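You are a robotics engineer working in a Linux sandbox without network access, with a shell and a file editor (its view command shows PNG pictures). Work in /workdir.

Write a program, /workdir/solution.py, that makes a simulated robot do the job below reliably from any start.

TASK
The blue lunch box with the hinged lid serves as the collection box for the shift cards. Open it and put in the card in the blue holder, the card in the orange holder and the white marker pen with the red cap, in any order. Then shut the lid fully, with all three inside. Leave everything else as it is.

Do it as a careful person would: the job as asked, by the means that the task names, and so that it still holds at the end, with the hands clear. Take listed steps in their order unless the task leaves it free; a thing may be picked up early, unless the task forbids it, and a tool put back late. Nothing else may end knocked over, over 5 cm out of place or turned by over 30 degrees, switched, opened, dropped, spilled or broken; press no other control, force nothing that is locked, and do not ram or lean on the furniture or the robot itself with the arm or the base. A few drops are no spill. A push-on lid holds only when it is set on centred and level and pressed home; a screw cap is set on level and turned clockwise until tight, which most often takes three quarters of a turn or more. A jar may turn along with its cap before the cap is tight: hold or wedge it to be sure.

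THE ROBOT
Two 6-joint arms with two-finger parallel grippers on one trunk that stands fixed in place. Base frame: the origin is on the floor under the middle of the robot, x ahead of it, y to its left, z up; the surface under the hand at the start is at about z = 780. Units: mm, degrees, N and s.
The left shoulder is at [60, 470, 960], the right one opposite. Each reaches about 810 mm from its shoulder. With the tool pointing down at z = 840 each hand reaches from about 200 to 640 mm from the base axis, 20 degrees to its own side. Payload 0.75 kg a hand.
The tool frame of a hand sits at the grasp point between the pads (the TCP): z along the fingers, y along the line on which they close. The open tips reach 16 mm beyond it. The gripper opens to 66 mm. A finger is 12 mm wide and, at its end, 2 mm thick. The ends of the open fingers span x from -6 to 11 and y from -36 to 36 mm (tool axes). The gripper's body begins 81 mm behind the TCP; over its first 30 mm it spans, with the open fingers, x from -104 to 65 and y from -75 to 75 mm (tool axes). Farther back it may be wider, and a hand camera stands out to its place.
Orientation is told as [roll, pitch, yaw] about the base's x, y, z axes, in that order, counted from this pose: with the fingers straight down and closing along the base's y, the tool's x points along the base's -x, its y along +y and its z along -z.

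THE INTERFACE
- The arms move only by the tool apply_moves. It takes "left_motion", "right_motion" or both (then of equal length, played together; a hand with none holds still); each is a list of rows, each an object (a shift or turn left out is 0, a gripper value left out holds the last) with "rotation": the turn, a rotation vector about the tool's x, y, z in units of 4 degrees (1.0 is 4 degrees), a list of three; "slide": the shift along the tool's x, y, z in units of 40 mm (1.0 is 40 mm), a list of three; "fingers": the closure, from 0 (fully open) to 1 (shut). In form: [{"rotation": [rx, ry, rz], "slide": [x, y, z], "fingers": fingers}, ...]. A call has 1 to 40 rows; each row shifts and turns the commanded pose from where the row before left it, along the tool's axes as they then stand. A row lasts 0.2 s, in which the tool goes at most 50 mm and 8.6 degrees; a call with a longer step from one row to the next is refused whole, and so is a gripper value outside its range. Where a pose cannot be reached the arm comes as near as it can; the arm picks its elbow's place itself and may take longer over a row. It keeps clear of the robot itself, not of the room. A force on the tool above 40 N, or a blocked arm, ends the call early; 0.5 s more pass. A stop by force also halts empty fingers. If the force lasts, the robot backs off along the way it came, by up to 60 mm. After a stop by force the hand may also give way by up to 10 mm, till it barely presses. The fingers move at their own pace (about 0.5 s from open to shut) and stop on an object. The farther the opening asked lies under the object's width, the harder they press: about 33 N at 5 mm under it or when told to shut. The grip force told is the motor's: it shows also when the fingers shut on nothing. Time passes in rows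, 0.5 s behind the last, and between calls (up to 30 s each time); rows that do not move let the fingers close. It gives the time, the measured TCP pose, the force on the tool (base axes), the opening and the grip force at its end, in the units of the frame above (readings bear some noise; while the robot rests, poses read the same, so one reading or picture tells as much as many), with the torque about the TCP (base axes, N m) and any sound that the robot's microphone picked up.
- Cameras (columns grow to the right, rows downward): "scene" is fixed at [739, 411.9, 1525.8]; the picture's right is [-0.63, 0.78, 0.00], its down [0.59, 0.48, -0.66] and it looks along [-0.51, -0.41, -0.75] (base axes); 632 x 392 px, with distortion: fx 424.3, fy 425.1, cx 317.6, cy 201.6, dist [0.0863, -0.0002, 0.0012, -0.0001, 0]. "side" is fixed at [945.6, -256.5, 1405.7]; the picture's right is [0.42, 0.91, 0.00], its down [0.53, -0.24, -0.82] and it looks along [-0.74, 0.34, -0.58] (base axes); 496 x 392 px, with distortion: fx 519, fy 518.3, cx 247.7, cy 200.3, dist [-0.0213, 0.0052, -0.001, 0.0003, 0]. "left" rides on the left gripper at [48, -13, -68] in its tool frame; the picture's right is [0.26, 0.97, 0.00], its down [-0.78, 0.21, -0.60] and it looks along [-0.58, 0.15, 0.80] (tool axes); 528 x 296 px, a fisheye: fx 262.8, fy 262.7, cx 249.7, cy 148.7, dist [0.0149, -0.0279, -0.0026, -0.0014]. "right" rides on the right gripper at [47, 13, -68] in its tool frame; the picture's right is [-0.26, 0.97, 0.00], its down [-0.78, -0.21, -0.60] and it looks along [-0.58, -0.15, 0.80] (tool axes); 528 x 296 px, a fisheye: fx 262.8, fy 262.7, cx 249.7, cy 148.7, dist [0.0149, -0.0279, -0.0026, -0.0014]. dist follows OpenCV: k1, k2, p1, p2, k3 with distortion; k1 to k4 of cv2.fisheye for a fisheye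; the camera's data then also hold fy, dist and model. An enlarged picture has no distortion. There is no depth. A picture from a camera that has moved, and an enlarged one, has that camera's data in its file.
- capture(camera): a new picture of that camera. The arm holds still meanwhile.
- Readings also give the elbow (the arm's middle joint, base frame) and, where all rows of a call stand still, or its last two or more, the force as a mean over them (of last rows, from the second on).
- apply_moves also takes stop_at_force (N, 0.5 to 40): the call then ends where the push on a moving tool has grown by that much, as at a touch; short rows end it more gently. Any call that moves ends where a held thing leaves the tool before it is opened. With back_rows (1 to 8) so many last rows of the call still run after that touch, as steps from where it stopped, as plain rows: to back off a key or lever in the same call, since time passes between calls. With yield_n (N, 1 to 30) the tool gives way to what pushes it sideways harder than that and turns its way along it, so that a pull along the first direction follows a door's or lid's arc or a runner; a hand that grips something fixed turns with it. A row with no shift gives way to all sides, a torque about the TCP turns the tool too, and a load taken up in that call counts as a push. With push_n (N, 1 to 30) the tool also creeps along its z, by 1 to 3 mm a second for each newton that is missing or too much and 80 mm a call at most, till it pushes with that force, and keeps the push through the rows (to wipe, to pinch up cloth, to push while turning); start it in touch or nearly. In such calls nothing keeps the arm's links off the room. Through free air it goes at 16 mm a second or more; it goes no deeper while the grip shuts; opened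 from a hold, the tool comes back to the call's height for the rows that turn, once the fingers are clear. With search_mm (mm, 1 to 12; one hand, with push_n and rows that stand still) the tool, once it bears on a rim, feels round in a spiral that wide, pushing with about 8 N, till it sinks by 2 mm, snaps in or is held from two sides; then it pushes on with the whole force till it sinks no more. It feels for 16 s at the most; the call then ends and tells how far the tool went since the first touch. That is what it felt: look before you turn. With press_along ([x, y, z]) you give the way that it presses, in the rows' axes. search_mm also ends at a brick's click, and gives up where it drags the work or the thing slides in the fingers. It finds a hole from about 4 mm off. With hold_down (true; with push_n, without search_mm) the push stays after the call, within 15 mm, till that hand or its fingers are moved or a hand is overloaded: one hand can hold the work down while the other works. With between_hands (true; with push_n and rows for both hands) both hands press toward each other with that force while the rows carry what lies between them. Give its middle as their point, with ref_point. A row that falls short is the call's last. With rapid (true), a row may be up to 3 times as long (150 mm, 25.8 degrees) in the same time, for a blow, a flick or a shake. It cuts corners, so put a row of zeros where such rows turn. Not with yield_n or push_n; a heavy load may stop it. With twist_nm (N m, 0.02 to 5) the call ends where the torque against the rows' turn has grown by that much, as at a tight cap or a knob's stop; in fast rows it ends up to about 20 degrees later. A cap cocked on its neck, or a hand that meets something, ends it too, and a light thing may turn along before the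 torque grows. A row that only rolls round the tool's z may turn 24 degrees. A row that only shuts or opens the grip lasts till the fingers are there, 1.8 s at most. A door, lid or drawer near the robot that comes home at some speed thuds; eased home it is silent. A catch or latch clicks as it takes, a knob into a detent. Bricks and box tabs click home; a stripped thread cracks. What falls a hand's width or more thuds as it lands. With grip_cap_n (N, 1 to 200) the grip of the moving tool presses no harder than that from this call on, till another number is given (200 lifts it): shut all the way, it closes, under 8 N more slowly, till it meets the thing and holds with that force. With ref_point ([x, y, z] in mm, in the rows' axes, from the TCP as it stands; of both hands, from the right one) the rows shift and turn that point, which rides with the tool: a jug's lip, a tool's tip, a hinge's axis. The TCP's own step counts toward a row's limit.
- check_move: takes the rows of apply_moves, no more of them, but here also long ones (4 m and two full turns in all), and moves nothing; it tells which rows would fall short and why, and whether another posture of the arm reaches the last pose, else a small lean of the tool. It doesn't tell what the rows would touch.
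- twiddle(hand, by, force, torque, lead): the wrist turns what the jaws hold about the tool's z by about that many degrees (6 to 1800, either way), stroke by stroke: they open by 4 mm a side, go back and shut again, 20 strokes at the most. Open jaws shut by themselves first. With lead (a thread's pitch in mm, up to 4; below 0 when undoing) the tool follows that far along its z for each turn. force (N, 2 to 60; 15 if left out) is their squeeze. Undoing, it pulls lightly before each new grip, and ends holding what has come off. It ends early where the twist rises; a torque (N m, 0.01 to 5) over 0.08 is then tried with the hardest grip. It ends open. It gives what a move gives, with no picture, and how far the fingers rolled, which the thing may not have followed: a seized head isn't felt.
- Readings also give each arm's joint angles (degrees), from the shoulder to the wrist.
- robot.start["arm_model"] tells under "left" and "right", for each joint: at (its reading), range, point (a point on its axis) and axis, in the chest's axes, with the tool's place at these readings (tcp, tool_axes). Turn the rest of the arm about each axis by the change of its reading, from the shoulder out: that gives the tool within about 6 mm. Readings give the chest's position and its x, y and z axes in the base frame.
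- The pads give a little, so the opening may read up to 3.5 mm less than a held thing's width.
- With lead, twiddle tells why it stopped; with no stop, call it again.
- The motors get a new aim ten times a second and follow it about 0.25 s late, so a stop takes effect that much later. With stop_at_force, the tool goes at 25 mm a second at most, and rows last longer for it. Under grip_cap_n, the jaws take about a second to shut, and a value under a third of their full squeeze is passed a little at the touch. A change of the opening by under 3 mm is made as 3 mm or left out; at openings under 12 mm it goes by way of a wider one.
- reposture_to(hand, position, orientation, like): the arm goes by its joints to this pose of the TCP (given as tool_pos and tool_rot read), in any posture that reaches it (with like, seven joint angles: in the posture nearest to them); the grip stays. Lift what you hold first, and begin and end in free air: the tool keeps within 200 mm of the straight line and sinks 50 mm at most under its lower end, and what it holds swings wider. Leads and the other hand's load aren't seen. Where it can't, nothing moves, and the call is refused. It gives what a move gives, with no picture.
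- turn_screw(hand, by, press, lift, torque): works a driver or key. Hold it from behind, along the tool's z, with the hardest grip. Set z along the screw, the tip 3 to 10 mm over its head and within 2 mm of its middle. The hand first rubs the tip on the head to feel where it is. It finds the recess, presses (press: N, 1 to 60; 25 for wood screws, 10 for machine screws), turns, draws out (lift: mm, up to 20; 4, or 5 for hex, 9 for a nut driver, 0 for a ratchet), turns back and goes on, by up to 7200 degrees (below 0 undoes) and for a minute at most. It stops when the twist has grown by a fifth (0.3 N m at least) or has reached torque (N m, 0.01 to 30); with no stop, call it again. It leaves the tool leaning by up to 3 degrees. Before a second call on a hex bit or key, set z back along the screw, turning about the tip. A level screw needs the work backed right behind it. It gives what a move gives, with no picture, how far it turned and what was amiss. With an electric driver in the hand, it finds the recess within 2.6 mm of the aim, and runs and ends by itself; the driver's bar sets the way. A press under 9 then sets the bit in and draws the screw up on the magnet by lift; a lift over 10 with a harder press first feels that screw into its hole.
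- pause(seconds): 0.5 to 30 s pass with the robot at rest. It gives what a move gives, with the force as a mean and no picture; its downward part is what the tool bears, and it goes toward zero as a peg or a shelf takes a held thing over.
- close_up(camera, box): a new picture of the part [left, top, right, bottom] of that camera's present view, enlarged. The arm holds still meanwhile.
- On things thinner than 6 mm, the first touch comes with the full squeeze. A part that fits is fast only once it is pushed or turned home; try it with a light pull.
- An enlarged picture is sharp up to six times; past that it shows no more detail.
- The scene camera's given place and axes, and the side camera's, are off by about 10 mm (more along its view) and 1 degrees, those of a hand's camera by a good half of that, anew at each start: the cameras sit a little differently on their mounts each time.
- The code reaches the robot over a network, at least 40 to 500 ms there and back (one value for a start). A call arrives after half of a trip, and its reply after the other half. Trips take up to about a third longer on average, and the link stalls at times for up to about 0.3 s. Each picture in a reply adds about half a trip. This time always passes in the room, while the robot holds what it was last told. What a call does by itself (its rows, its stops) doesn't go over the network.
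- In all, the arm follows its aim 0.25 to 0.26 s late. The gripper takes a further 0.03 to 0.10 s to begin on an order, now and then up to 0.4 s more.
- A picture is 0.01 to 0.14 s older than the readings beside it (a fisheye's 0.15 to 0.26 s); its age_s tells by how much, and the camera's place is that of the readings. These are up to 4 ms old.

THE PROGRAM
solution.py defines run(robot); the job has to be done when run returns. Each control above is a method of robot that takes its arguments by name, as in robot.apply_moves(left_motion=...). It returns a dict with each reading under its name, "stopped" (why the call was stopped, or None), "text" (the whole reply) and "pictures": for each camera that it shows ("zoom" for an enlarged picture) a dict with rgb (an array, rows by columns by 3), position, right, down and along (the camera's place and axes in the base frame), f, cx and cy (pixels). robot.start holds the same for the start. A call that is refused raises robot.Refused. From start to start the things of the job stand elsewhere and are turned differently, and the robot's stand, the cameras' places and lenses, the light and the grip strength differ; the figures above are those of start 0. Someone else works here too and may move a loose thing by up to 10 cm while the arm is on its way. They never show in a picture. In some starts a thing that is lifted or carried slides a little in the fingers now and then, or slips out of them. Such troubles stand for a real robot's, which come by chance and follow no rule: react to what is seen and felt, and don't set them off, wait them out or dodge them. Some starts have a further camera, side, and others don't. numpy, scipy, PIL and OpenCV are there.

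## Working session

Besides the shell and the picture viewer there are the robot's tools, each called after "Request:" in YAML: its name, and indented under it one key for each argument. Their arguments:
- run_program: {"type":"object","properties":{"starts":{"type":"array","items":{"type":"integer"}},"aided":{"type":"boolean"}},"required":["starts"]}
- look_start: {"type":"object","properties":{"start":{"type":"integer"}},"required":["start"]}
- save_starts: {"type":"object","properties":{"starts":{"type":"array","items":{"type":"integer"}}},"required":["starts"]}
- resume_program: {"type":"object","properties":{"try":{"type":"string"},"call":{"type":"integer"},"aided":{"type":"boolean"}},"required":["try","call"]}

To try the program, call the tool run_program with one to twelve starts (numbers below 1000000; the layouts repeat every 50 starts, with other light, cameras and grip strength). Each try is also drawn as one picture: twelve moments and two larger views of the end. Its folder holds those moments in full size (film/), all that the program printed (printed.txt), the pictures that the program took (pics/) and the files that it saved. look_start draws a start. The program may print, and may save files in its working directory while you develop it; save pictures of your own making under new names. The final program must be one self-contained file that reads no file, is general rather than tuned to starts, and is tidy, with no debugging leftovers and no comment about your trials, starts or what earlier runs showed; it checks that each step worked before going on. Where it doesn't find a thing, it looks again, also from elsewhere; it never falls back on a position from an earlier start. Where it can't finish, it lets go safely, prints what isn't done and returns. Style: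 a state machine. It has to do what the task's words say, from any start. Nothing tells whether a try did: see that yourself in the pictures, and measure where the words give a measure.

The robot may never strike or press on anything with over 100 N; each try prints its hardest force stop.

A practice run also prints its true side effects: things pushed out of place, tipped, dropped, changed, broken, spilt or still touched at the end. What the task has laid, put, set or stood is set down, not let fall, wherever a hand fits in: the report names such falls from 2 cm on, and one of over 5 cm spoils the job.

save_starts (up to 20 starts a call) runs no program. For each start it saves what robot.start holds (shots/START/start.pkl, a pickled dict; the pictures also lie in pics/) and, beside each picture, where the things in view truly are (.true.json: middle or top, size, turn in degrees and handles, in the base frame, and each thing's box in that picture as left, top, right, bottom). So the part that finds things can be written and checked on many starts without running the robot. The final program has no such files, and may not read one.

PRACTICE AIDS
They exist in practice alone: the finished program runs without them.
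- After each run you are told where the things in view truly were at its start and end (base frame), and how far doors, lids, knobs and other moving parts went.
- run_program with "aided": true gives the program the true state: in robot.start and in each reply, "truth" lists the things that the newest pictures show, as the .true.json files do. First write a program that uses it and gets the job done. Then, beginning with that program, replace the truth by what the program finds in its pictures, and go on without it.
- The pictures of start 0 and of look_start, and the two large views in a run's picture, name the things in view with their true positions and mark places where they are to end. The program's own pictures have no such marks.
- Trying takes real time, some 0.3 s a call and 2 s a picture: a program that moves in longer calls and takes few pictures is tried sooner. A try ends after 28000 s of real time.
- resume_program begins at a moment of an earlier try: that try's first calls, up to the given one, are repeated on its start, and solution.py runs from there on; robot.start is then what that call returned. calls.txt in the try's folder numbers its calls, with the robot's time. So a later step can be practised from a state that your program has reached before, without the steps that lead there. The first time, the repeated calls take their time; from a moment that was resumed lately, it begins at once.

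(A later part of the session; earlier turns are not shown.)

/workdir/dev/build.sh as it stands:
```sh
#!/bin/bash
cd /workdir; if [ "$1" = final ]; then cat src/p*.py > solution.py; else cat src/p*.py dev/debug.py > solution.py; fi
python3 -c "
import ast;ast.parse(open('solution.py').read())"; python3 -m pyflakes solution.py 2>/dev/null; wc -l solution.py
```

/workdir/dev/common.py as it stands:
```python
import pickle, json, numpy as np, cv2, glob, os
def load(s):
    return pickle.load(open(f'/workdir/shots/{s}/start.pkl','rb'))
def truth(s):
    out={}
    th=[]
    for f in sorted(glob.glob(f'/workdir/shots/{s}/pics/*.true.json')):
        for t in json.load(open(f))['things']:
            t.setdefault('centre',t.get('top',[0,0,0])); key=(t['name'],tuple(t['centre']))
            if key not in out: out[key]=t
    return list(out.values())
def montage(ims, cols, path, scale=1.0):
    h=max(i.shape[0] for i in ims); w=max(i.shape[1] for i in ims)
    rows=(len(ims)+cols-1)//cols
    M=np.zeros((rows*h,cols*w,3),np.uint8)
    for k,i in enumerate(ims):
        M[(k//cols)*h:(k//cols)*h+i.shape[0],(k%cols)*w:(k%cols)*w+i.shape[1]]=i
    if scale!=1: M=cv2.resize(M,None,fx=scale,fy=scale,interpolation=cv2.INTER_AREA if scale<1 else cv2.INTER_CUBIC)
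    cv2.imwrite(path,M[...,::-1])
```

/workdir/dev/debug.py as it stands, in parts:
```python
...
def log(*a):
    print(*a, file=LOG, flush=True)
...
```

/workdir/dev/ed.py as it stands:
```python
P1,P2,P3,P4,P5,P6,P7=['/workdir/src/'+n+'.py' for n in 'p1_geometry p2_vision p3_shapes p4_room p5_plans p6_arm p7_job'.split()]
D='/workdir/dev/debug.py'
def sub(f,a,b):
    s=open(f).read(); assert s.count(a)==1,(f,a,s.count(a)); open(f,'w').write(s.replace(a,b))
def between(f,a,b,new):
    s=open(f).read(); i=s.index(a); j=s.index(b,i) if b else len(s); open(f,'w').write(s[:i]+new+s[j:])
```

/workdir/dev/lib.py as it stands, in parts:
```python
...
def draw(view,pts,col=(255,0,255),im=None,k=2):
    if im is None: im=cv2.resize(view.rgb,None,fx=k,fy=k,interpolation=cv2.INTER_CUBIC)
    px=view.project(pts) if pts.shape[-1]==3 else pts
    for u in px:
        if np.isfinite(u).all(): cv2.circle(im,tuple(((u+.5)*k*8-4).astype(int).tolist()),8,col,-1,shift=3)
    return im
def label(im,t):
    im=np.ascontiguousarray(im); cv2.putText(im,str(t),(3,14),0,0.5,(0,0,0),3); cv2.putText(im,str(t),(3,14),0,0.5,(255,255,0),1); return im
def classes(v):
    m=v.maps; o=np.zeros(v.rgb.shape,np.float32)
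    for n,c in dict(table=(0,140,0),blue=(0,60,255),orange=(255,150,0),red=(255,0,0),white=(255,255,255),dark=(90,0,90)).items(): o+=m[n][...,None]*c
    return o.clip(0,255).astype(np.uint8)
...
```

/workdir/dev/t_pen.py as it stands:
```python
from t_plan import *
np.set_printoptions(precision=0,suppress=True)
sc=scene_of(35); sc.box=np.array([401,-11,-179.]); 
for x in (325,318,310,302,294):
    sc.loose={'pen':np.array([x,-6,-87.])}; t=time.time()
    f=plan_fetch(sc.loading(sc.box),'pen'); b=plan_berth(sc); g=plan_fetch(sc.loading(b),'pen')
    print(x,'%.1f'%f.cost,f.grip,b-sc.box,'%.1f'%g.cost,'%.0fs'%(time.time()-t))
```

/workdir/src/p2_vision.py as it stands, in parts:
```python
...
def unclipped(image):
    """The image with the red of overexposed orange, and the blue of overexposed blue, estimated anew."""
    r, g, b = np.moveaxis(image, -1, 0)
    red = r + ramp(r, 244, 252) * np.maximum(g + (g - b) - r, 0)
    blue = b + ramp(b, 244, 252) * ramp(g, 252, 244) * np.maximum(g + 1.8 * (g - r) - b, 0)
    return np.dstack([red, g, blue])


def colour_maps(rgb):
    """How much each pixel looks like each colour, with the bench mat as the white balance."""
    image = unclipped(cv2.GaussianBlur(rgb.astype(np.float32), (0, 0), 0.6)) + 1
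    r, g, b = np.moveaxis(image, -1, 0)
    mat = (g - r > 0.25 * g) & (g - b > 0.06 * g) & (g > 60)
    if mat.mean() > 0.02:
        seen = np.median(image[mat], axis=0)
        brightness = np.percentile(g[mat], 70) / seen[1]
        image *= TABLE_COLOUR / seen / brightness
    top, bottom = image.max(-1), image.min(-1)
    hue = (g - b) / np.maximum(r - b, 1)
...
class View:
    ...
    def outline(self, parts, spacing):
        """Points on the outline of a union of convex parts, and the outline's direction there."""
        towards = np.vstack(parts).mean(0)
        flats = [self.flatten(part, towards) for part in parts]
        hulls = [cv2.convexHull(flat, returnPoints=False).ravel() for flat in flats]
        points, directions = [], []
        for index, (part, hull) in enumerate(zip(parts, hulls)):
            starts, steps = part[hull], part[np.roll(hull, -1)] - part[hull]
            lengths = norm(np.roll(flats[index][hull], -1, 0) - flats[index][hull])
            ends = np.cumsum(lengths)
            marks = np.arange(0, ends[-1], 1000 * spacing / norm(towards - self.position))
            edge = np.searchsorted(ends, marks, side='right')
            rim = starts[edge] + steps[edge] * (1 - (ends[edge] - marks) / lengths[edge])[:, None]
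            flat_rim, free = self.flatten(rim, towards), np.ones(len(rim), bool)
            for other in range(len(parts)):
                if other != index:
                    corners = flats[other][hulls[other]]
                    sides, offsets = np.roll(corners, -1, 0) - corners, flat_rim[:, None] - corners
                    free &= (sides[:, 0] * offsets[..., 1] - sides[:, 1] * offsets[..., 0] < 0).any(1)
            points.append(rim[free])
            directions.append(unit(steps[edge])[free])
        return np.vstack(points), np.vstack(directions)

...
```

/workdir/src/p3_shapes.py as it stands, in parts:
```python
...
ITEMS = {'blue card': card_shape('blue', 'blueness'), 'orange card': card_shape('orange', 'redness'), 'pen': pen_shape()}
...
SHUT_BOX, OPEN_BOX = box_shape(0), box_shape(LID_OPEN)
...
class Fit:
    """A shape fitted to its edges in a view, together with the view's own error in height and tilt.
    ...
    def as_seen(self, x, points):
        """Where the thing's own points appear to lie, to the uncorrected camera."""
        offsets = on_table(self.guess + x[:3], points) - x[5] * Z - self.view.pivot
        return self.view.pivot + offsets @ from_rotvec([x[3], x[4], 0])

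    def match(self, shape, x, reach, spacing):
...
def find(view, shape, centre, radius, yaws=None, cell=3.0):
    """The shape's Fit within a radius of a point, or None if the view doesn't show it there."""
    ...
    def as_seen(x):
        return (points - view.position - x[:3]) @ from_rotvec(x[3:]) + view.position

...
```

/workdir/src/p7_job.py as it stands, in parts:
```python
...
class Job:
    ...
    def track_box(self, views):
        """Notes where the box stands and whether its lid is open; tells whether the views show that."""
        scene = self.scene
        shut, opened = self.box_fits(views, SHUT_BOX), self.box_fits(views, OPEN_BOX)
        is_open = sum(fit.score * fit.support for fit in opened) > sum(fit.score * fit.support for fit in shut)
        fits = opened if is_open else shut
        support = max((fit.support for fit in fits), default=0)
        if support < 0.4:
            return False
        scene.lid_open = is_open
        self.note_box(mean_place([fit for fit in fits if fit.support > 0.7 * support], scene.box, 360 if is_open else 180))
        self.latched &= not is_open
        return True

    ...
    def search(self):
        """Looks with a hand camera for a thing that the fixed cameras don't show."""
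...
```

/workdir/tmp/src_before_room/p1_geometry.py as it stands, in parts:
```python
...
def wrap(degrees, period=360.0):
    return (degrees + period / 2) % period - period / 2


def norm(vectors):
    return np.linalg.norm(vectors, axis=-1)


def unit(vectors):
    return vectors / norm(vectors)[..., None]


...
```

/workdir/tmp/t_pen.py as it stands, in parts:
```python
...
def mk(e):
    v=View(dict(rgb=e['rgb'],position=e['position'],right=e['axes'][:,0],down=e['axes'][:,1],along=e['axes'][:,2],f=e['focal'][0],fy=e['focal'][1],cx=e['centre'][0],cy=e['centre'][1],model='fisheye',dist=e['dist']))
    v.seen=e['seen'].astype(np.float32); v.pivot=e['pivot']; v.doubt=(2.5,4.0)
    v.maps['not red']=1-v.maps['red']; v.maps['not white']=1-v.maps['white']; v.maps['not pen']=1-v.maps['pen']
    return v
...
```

View /workdir/tmp/m.png

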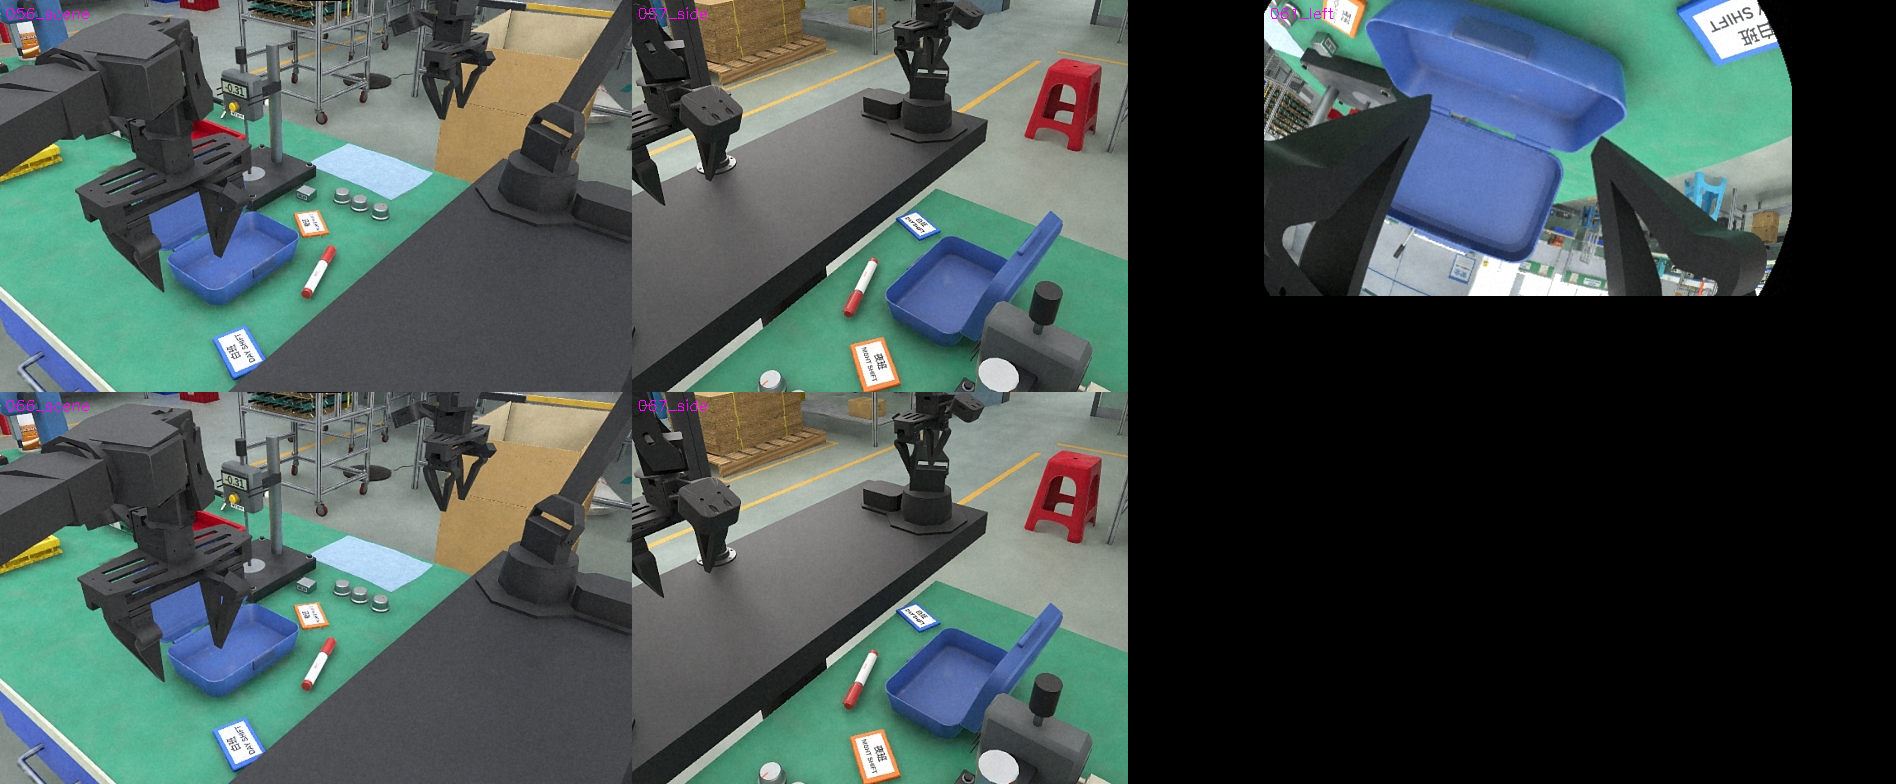

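```bash
cd /workdir; grep -n "open 260\|shut 260\|    = \|sight box" runs/035_start157/log.txt | sed -E 's/ +/ /g' | cut -c1-130 | head -40; cat > tmp/t_sup2.py <<'E'
import re,glob,numpy as np
R=[]
for f in sorted(glob.glob('/workdir/runs/0[23]*/log.txt')):
    cur=[]
    for l in open(f):
        m=re.search(r'find (F\d+) (shut|open) 260 \(sc ([\d.]+) sup ([\d.]+)',l)
        if m: cur.append((m[1],m[2],float(m[3]),float(m[4])))
        m=re.match(r'\s+= (open|shut) ([-\d.]+)',l)
        if m and cur:
            tr='open' if float(m[2])>90 else 'shut' if float(m[2])<3 else 'ajar'
            S=lambda k:sum(a*b for c,s,a,b in cur if s==k); M=lambda k:max([b for c,s,a,b in cur if s==k],default=0)
            R.append((tr,m[1],S('open'),S('shut'),M('open'),M('shut'),f.split('/')[-2]))
        if l.startswith('[') or m: cur=[]
for tr in ('open','shut','ajar'):
    r=sorted([x for x in R if x[0]==tr],key=lambda x:(x[2]/(x[3]+1e-6))*(1 if tr=='open' else -1))
    print(tr,len(r))
    seen=set()
    for x in r:
        if x[6] in seen: continue
        seen.add(x[6]); print('  ',x[1],np.round(np.array(x[2:6])*100),x[6])
        if len(seen)>7: break
print(sorted((round(x[5],2),x[6]) for x in R if x[0]=='shut')[:8])
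E
python3 tmp/t_sup2.py
```

```text
22: = shut -0.0 box [390. 18.2 180.4] [-5. 8.2 0.4] home [390. 18.2 0.4] front 0.53 {} []
24: find F632 shut 260 (sc 0.68 sup 0.88, ([389.9, 18.3, 180.4]), err, ([-5.1, 8.3, 0.4]), x, ([ 0., 0., -0.]))
25: find F496 shut 260 (sc 0.83 sup 0.92, ([390. , 18.3, 180.3]), err, ([-5. , 8.3, 0.3]), x, ([0., 0., 0.]))
26: find F632 open 260 (sc 0.33 sup 0.30, ([389.9, 18.3, 180.5]), err, ([-5.1, 8.3, 0.5]), x, ([-0., -0., 0.]))
27: find F496 open 260 (sc 0.46 sup 0.27, ([372.4, 17.8, 180.8]), err, ([-22.6, 7.8, 0.8]), x, ([0., 0., 0.]))
34: = shut -0.0 box [389.9 18.3 180.3] [-5.1 8.3 0.3] home [390. 18.2 0.4] front 0.53 {'b': [242.0, 158.0, 159.0], 'o': [387.0, -1
41: sight box (sup 0.69, err, ([-16.6, 15.6, 0.3]), dev, ([1.8, 0.6, 1.3, 0.9, 1.3, 2.5])) twist [ 1.3 1.5 -0.9] lift 0.4
49: find F632 shut 260 (sc 0.57 sup 0.54, ([399.1, 20. , 179.6]), err, ([-4.9, 8.6, 0.8]), x, ([-0., -0., 0.]))
50: find F496 shut 260 (sc 0.63 sup 0.43, ([412.3, -7.2, 179.3]), err, ([ 8.3, -18.6, 0.5]), x, ([0., 0., 0.]))
51: find F632 open 260 (sc 0.43 sup 0.34, ([399.1, 20. , 179.6]), err, ([-4.9, 8.6, 0.8]), x, ([-0., -0., 0.]))
52: find F496 open 260 (sc 0.68 sup 0.65, ([401.4, 19.2, 176.5]), err, ([-2.6, 7.8, -2.4]), x, ([0., 0., 0.]))
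59: = shut 105.0 box [404.3 9.2 179.5] [ 0.3 -2.2 0.7] home [390. 18.2 0.4] front 0.63 {'b': [242.0, 158.0, 159.0], 'o': [387.0, -
66: sight box None twist [0. 0. 0.] lift 0.0
70: find F632 shut 260 (sc 0.56 sup 0.24, ([374.3, 46.9, 186.6]), err, ([-29.7, 35.5, 7.7]), x, ([-0., -0., 0.]))
71: find F496 shut 260 (sc 0.57 sup 0.43, ([412.3, -7.2, 179.4]), err, ([ 8.3, -18.6, 0.5]), x, ([0., 0., 0.]))
72: find F632 open 260 (sc 0.43 sup 0.34, ([399.1, 20. , 179.6]), err, ([-4.9, 8.6, 0.8]), x, ([-0. , -0. , 0.1]))
73: find F496 open 260 (sc 0.69 sup 0.64, ([401.4, 19.5, 176.5]), err, ([-2.6, 8.1, -2.4]), x, ([0., 0., 0.]))
80: = open 105.0 box [401.4 19.5 176.5] [-2.6 8.1 -2.4] home [390. 18.2 0.4] front 0.63 {'b': [242.0, 158.0, 159.0], 'o': [382.0, 
84: sight box None twist [0. 0. 0.] lift 0.0
106: find F632 shut 260 (sc 0.54 sup 0.23, ([389.1, 31.9, 161.3]), err, ([-14.9, 20.5, -17.5]), x, ([ 0., -0., 0.]))
107: find F496 shut 260 (sc 0.58 sup 0.44, ([412.4, -7.3, 179.4]), err, ([ 8.4, -18.7, 0.5]), x, ([0., 0., 0.]))
108: find F632 open 260 (sc 0.40 sup 0.32, ([399.1, 19.9, 179.6]), err, ([-4.9, 8.5, 0.8]), x, ([-0., -0., 0.]))
109: find F496 open 260 (sc 0.65 sup 0.63, ([401.5, 19. , 176.5]), err, ([-2.5, 7.6, -2.3]), x, ([0., 0., 0.]))
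114: = open 105.0 box [401.5 19. 176.5] [-2.5 7.6 -2.3] home [390. 18.2 0.4] front 0.63 {'o': [387.0, -168.0, 144.0], 'p': [273.0,
118: sight box (sup 0.79, err, ([ 3.2, 8.6, -2.3]), dev, ([0.9, 0.9, 0.1, 0.4, 0.6, 1.4])) twist [-0.1 -2.8 1. ] lift 2.6
133: find F632 open 260 None
134: find F496 open 260 (sc 0.49 sup 0.50, ([401.4, 18.9, 176.4]), err, ([-2.6, 7.4, -2.4]), x, ([0., 0., 0.]))
141: find F632 shut 260 (sc 0.49 sup 0.53, ([399.1, 19.8, 179.6]), err, ([-4.9, 8.4, 0.8]), x, ([-0., -0., 0.]))
142: find F496 shut 260 (sc 0.50 sup 0.43, ([412.3, -7.3, 179.4]), err, ([ 8.3, -18.7, 0.5]), x, ([0., 0., 0.]))
143: find F632 open 260 (sc 0.39 sup 0.32, ([399.1, 19.9, 179.7]), err, ([-4.9, 8.4, 0.9]), x, ([-0., -0., 0.]))
144: find F496 open 260 (sc 0.57 sup 0.63, ([401.5, 19.5, 176.5]), err, ([-2.5, 8.1, -2.3]), x, ([0., 0., 0.]))
147: = open 105.0 box [401.5 19.5 176.5] [-2.5 8.1 -2.3] home [390. 18.2 0.4] front 0.63 {'p': [273.0, -59.0, 290.0]} ['blue card'
151: sight box (sup 0.79, err, ([-2.1, -3.7, -2.3]), dev, ([0.5, 0.2, 0.2, 0.2, 0.4, 0.9])) twist [-0.2 1.1 3.2] lift -0.9
173: find F632 shut 260 (sc 0.48 sup 0.56, ([399.1, 20. , 179.5]), err, ([-4.9, 8.6, 0.7]), x, ([-0., -0., 0.]))
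174: find F496 shut 260 (sc 0.47 sup 0.44, ([412.2, -7.2, 179.3]), err, ([ 8.2, -18.6, 0.5]), x, ([0., 0., 0.]))
175: find F632 open 260 (sc 0.38 sup 0.34, ([399.1, 19.9, 179.4]), err, ([-4.9, 8.5, 0.6]), x, ([-0. , -0. , 0.1]))
176: find F496 open 260 (sc 0.55 sup 0.65, ([401.4, 19.1, 176.5]), err, ([-2.6, 7.7, -2.4]), x, ([0., 0., 0.]))
177: = open 105.0 box [401.4 19.1 176.5] [-2.6 7.7 -2.4] home [390. 18.2 0.4] front 0.63 {} ['blue card', 'orange card', 'pen']
182: sight box (sup 0.74, err, ([-3.7, 5.6, -2.4]), dev, ([1.1, 0.7, 0.2, 0.2, 0.4, 0.8])) twist [-1.4 0.5 3.5] lift 0.2
189: find F632 shut 260 (sc 0.73 sup 0.89, ([397.1, 20.7, 179.4]), err, ([-4.9, 8.3, 0.5]), x, ([ 0., 0., -0.]))
open 318
   shut [59. 58. 65. 54.] 035_start157
   open [54. 52. 70. 70.] 031_start132
   open [43. 38. 68. 60.] 031_start101
   open [69. 57. 73. 53.] 035_start167
   open [98. 81. 68. 71.] 028_start64
   open [79. 63. 58. 49.] 027_start72
   open [86. 68. 64. 62.] 028_start72
   open [101.  80.  78.  69.] 027_start64
shut 201
   shut [112. 161.  76. 100.] 028_start64
   shut [106. 162.  75.  99.] 027_start64
   shut [ 49.  85.  64. 100.] 031_start132
   shut [45. 87. 59. 98.] 031_start137
   shut [ 43.  86.  60. 100.] 031_start125
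   shut [ 76. 157.  82.  99.] 035_start164
   shut [34. 77. 46. 99.] 034_start103
   shut [ 72. 169.  52. 100.] 026_start85
ajar 4
   shut [56. 80. 46. 77.] 027_start64
   shut [14. 90. 22. 73.] 029_start55
[(0.87, '031_start129'), (0.88, '031_start129'), (0.88, '031_start129'), (0.88, '034_start108'), (0.89, '031_start101'), (0.89, '031_start123'), (0.89, '031_start123'), (0.89, '031_start123')]
```

```bash
cd /workdir; cat > tmp/t_cam.py <<'E'
import sys; sys.path.insert(0,'/workdir/dev')
from lib import *
import json,pickle
np.set_printoptions(precision=0,suppress=True,linewidth=200)
print([ (s,np.round(load(s)['pictures']['scene']['position']).astype(int).tolist()) for s in range(40)])
for r in ('035_start157','024_start7','035_start150','031_start100'):
    print(r,[json.load(open(f'/workdir/runs/{r}/pics/000_{c}.json'))['position'] for c in ('scene','side')])
sys.path.insert(0,'/workdir/tmp')
from t_pen import mk
ims=[]
for f in sorted(glob.glob('/workdir/runs/03[0-9]*/dump.pkl')):
    for i,e in enumerate(pickle.load(open(f,'rb'))):
        if e['kind'] in('open','shut') and e['place'] is None:
            v=mk(e); s=OPEN_BOX if e['kind']=='open' else SHUT_BOX
            ft=Fit(v,s,e['prior'],slack=26,doubt=(12,12,5)); print(f[14:-9],i,e['kind'],e['truth']['lid'],round(ft.support,2),ft.x, e['prior']-e['truth']['box'])
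            p,_=v.outline([ft.as_seen(ft.x,q) for q in s.contours[0][0]],5); im=draw(v,p,(255,0,255),None,1)
            p,_=v.outline([ft.as_seen(0*ft.x,q) for q in s.contours[0][0]],5); ims.append(label(draw(v,p,(255,255,0),im,1),f[14:-9]))
ims=ims[:9]; ims+=[0*ims[0]]*(-len(ims)%3)
cv2.imwrite('/workdir/tmp/m.png',np.vstack([np.hstack(ims[i:i+3]) for i in range(0,len(ims),3)])[...,::-1])
E
python3 tmp/t_cam.py
```

```text
[(0, [739, 412, 1526]), (1, [943, -16, 1524]), (2, [1069, -110, 1366]), (3, [881, -262, 1438]), (4, [360, 828, 1452]), (5, [714, 480, 1439]), (6, [766, 342, 1521]), (7, [741, -86, 1534]), (8, [601, 462, 1524]), (9, [336, 558, 1528]), (10, [964, 20, 1381]), (11, [914, 286, 1476]), (12, [664, -699, 1539]), (13, [1161, 297, 1643]), (14, [1052, -28, 1525]), (15, [798, 265, 1627]), (16, [798, 311, 1706]), (17, [932, -33, 1516]), (18, [905, -207, 1501]), (19, [1006, 346, 1385]), (20, [1133, 73, 1416]), (21, [535, 771, 1395]), (22, [763, 266, 1593]), (23, [861, 92, 1531]), (24, [700, 331, 1479]), (25, [911, 139, 1400]), (26, [757, -347, 1507]), (27, [858, 359, 1560]), (28, [774, 240, 1576]), (29, [950, 283, 1395]), (30, [1352, 144, 1660]), (31, [641, 383, 1624]), (32, [781, 444, 1586]), (33, [686, -225, 1685]), (34, [775, 455, 1642]), (35, [865, -137, 1509]), (36, [1267, 128, 1489]), (37, [1285, 192, 1532]), (38, [896, 236, 1380]), (39, [966, -172, 1483])]
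035_start157 [[-175.2, 477.0, 1357.2], [660.2, -510.1, 1356.2]]
024_start7 [[741.4, -85.6, 1534.3], [783.7, -732.2, 1613.5]]
035_start150 [[1085.2, -590.1, 1598.5], [1241.7, 520.2, 2114.7]]
031_start100 [[953.9, 309.5, 1362.7], [630.8, -621.5, 1363.4]]
030_start51 4 open 105.0 0.29 [10.4  1.9 -0.3  1.6  1.   1.4] [ -7.3  -6.1 359.6]
030_start55 5 open 105.0 0.15 [ 5.7  4.1 -0.3 -0.7 -0.4 -1.7] [-3.3  0.   1.1]
034_start101 7 open 105.0 0.11 [ 4.6 -3.3  0.1  4.1 -3.7 -1.1] [ -1.9  -1.7 359.9]
034_start103 7 open 105.0 0.26 [-0.4 -0.6 -0.3 -0.9  2.7 -0.2] [-1.4  4.6  1. ]
034_start103 9 open 105.0 0.11 [-0.9 -1.1 -0.5 -0.4  1.   3.2] [-1.3  5.1  1.3]
034_start120 8 open 105.0 0.07 [-2.5 10.8 -0.9 -0.2  2.4 -1.2] [  1.  -13.7   1.1]
034_start120 11 open 105.0 0.44 [ 1.9  7.8 -1.8  1.2 -2.6  0.5] [  1.3 -14.2   1. ]
035_start150 12 open 105.0 0.38 [-6.9 -5.4 -1.3 -1.5 -2.1  4. ] [  3.5   2.2 359.5]
035_start157 1 shut 105.0 0.62 [29.  11.2 -0.5  1.2 -8.9  1.1] [ 0.3 -2.2  0.7]
035_start157 2 open 105.0 0.18 [ 2.8 -9.1  3.   1.  -1.2  0.8] [-2.6  8.1 -2.4]
035_start161 7 open 105.0 0.15 [-2.2  2.1 -0.3  3.2 -2.1  3.6] [  5.8  -5.1 361.1]
035_start162 5 open 105.0 0.2 [ 4.4  3.6 -2.  -2.  -2.   3.7] [ -0.9  -1.1 360.5]
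035_start163 1 open 105.0 0.12 [ 5.8  3.8  1.  -1.1 -2.7  2.4] [-0.1  4.4 -0.4]
```

View /workdir/tmp/m.png

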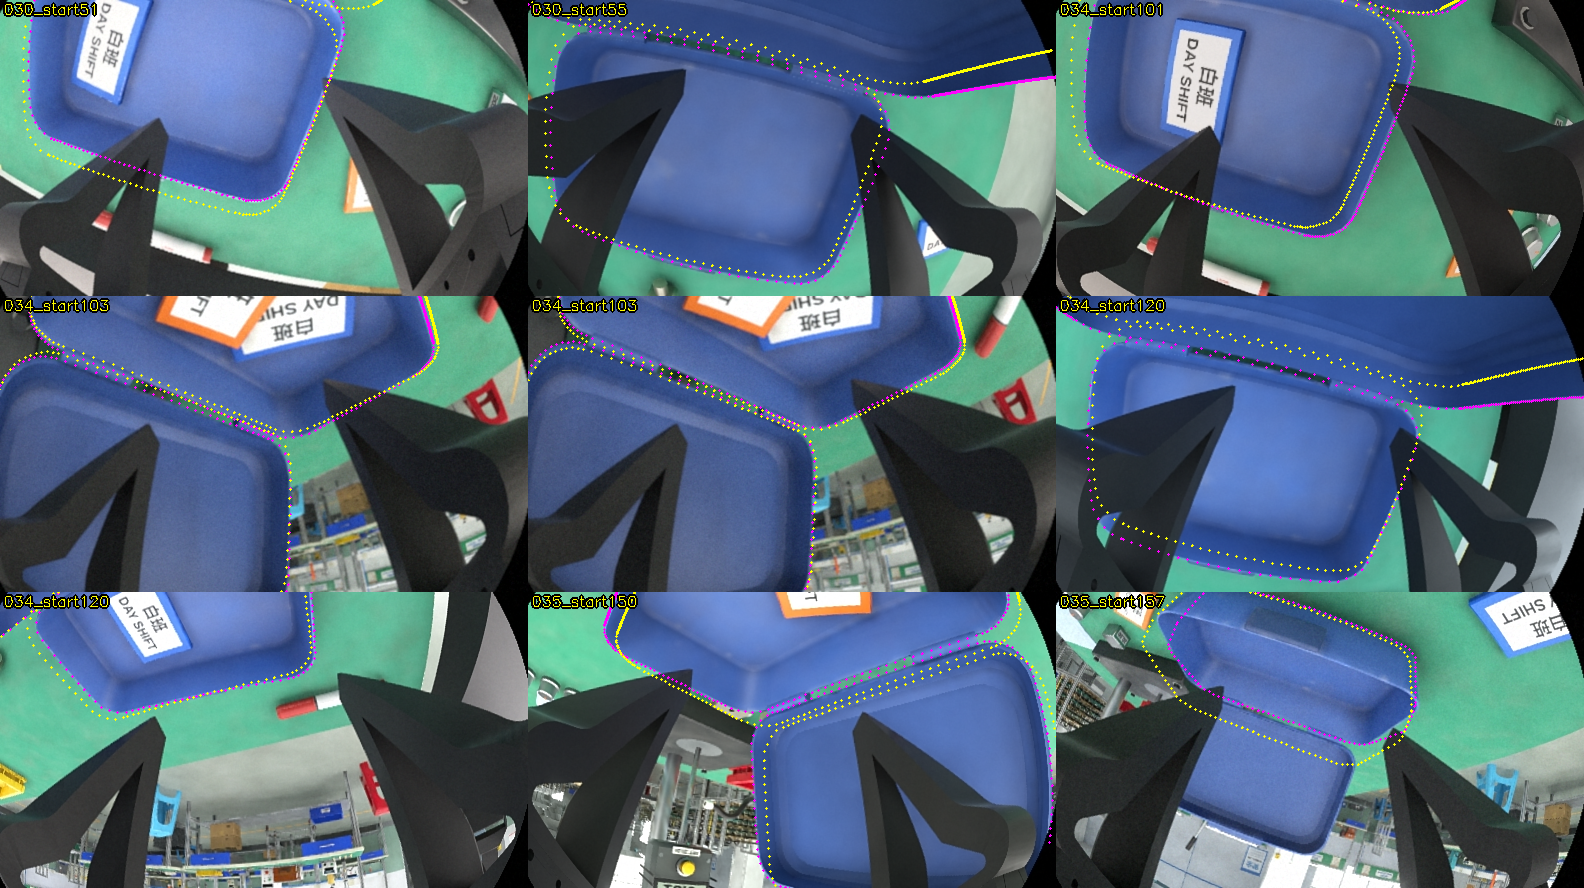

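```bash
cd /workdir; cat > tmp/t_box2.py <<'E'
import sys; sys.path.insert(0,'/workdir/tmp')
from t_pen import *
out=[]
for f in sorted(glob.glob('/workdir/runs/0[23]*/dump.pkl')):
    for i,e in enumerate(pickle.load(open(f,'rb'))):
        if e['kind'] in('open','shut') and 'prior' in e and 'lid' in e['truth']:
            v=mk(e); s=OPEN_BOX if e['kind']=='open' else SHUT_BOX
            ok=abs(e['truth']['lid']-(105 if e['kind']=='open' else 0))<3 and norm((e['prior']-e['truth']['box'])[:2])<25
            ft=Fit(v,s,e['prior'],slack=26,doubt=(12,12,5)); d=ft.place-e['truth']['box']; d[2]=wrap(d[2],180)
            out.append([e['kind']=='open',ok,ft.support,*d,*ft.x[3:],*ft.deviation])
np.save(sys.argv[1],np.array(out))
E
python3 tmp/t_box2.py tmp/a.npy; python3 - <<'E'
import sys; sys.path.insert(0,'/workdir/dev')
from ed import *
sub(P2,"""            lengths = norm(np.roll(flats[index][hull], -1, 0) - flats[index][hull])
            ends = np.cumsum(lengths)
            marks = np.arange(0, ends[-1], 1000 * spacing / norm(towards - self.position))
""","""            lengths = norm(unit(starts + steps - self.position) - unit(starts - self.position)) + 1e-9
            ends = np.cumsum(lengths)
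            marks = np.arange(0, ends[-1], spacing / norm(towards - self.position))
""")
sub(P7,"> sum(fit.score * fit.support for fit in shut)","> 0.85 * sum(fit.score * fit.support for fit in shut)")
E
python3 tmp/t_box2.py tmp/b.npy; python3 - <<'E'
import numpy as np
np.set_printoptions(precision=2,suppress=True,linewidth=200)
a,b=np.load('/workdir/tmp/a.npy'),np.load('/workdir/tmp/b.npy')
for k in (0,1):
    m=(a[:,0]==k)&(a[:,1]==1)
    for n,x in (('old',a),('new',b)):
        print(k,n,m.sum(),'sup',np.percentile(x[m,2],[0,2,10,50]),'rej',(x[m,2]<.45).sum(),'rms',np.sqrt((x[m,3:9]**2).mean(0)),'max',np.abs(x[m,3:9]).max(0))
    print('diff',np.sqrt(((a-b)[m,3:9]**2).mean(0)),np.abs((a-b)[m,3:9]).max(0))
print(np.c_[a[a[:,1]==0][:,[0,2]],b[a[:,1]==0][:,2:6]])
E
```

```text
0 old 113 sup [0.6  0.72 0.8  0.95] rej 0 rms [6.99 8.56 1.91 1.86 2.03 4.17] max [21.97 25.52  5.91  5.47  4.66  9.22]
0 new 113 sup [0.59 0.71 0.81 0.95] rej 0 rms [7.   8.57 1.9  1.85 2.02 4.05] max [22.15 25.53  5.88  5.42  4.54  9.29]
diff [0.11 0.13 0.08 0.07 0.08 0.24] [0.33 0.39 0.29 0.19 0.26 0.74]
1 old 343 sup [0.04 0.11 0.57 0.75] rej 25 rms [3.86 5.07 1.38 2.4  2.29 3.2 ] max [16.7  16.37  7.3   8.78  7.01 11.35]
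1 new 343 sup [0.05 0.53 0.61 0.73] rej 1 rms [3.89 4.94 1.31 2.36 2.25 3.01] max [19.76 13.94  7.08  8.82  6.63 11.03]
diff [0.51 1.51 0.27 0.5  0.23 0.76] [ 5.14 17.48  4.34  5.79  2.17  7.67]
[[  0.     0.44   0.41 113.19  85.9    6.24]
 [  0.     0.43   0.41 114.87  83.61   6.57]
 [  0.     0.47   0.43 115.13  82.5    6.6 ]
 [  0.     0.37   0.37 116.38  82.38  -1.83]
 [  0.     0.47   0.47 119.38  78.21  -2.29]
 [  0.     0.97   0.97  -6.46   4.98   0.75]
 [  0.     0.97   0.99 -11.85   6.08   2.  ]
 [  1.     0.71   0.6   -3.79  10.26   3.29]
 [  1.     0.73   0.71   5.38  -8.26   1.03]
 [  1.     0.47   0.65  -0.64  -4.75   0.5 ]
 [  1.     0.79   0.77 -16.2   -1.86  -3.09]
 [  0.     0.62   0.62  29.74   8.82   0.36]]
```

```bash
cd /workdir; cat > tmp/t_b.py <<'E'
import sys; sys.path.insert(0,'/workdir/dev')
from lib import *
from PIL import Image
ims=[]
for f,(x,y) in (('028_start85/pics/080_left.png',(240,40)),('026_start85/pics/000_right.png',(420,25))):
    class V: pass
    v=V(); v.rgb=np.array(Image.open('/workdir/runs/'+f).convert('RGB')); v.maps=colour_maps(v.rgb)
    ims+=[cv2.resize(a[y:y+100,x:x+100],None,fx=4,fy=4,interpolation=cv2.INTER_NEAREST) for a in (v.rgb,classes(v))]
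    if x==240: print(v.rgb[90,303:315].tolist(), v.maps['blue'][90,303:315].round(1))
    else: print(v.rgb[68,478:490].tolist(), v.maps['blue'][68,478:490].round(1))
cv2.imwrite('/workdir/tmp/m.png',np.hstack(ims)[...,::-1])
E
python3 tmp/t_b.py
```

```text
[[163, 214, 248], [154, 212, 253], [149, 213, 255], [137, 210, 249], [128, 211, 236], [123, 215, 215], [124, 220, 197], [126, 225, 189], [128, 228, 187], [128, 230, 188], [128, 233, 191], [130, 236, 193]] [1. 1. 1. 1. 0. 0. 0. 0. 0. 0. 0. 0.]
[[145, 201, 243], [133, 201, 238], [124, 206, 224], [124, 219, 207], [123, 231, 195], [122, 236, 188], [122, 241, 188], [121, 242, 188], [118, 239, 184], [119, 241, 185], [121, 242, 187], [120, 241, 186]] [0.3 0.1 0.  0.  0.  0.  0.  0.  0.  0.  0.  0. ]
```

View /workdir/tmp/m.png

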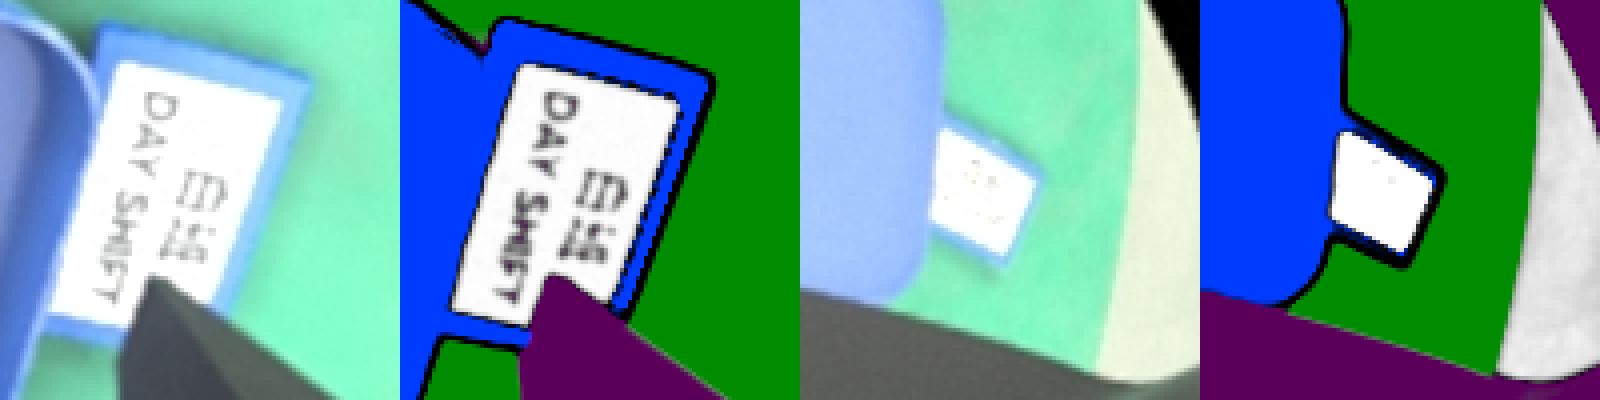

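```bash
cd /workdir; python3 - <<'E'
import sys; sys.path.insert(0,'/workdir/dev')
from ed import *
sub(P2,"unclipped(cv2.GaussianBlur(rgb.astype(np.float32), (0, 0), 0.6)) + 1","cv2.GaussianBlur(unclipped(rgb.astype(np.float32)), (0, 0), 0.6) + 1")
E
cat > tmp/t_card.py <<'E'
import sys; sys.path.insert(0,'/workdir/tmp')
from t_pen import *
out=[];names=[]
for f in sorted(glob.glob('/workdir/runs/0[23]*/dump.pkl')):
    for i,e in enumerate(pickle.load(open(f,'rb'))):
        if e['kind'] in ITEMS:
            v=mk(e); ft=find(v,ITEMS[e['kind']],e['place'],35,e['place'][2]+np.arange(-18,19,6))
            names.append((f[14:-9],i,e['kind'])); out.append([0,0,99] if ft is None else [ft.score,ft.support,norm(ft.place-e['place'])])
a=np.array(out); print(len(a))
for i in np.argsort(a[:,0])[:14]: print(names[i],(a[i]*[100,100,1]))
for k in ITEMS:
    m=np.array([n[2]==k for n in names]); print(k,np.percentile(a[m],[2,10,50,90,98],axis=0).T*[[100],[100],[1]])
E
python3 tmp/t_card.py; dev/build.sh
```

```text
697
('028_start64', 5, 'blue card') [ 0.  0. 99.]
('028_start64', 6, 'blue card') [ 0.  0. 99.]
('035_start168', 1, 'pen') [23.5 89.1  0.4]
('028_start64', 12, 'orange card') [27.  31.6 16. ]
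('035_start168', 0, 'pen') [27.4 82.3 19.9]
('029_start50', 8, 'blue card') [29.3 42.   0.3]
('028_start64', 21, 'pen') [31.8 81.2  1.5]
('034_start101', 12, 'pen') [34.2 78.6  0.6]
('035_start166', 8, 'blue card') [34.3 96.4  0.1]
('029_start50', 7, 'blue card') [34.3 49.   0.4]
('024_start16', 6, 'blue card') [35.5 98.9  0.3]
('035_start150', 14, 'pen') [36.3 89.   0. ]
('030_start69', 13, 'orange card') [36.4 37.8 12.4]
('025_start36', 15, 'pen') [36.9 71.2  1.1]
blue card [[ 35.3  49.6  68.5  75.8  79.1]
 [ 77.2  91.1  98.3  99.4 100. ]
 [  0.    0.1   0.2   0.8   2.1]]
orange card [[ 45.4  58.9  71.9  79.6  83.2]
 [ 86.   96.7  98.7  99.8 100. ]
 [  0.    0.1   0.2   0.5   1.8]]
pen [[36.6 46.3 59.2 77.  80.8]
 [59.2 63.4 83.1 92.  96.6]
 [ 0.   0.1  0.3  2.2  9.1]]
2083 solution.py
```

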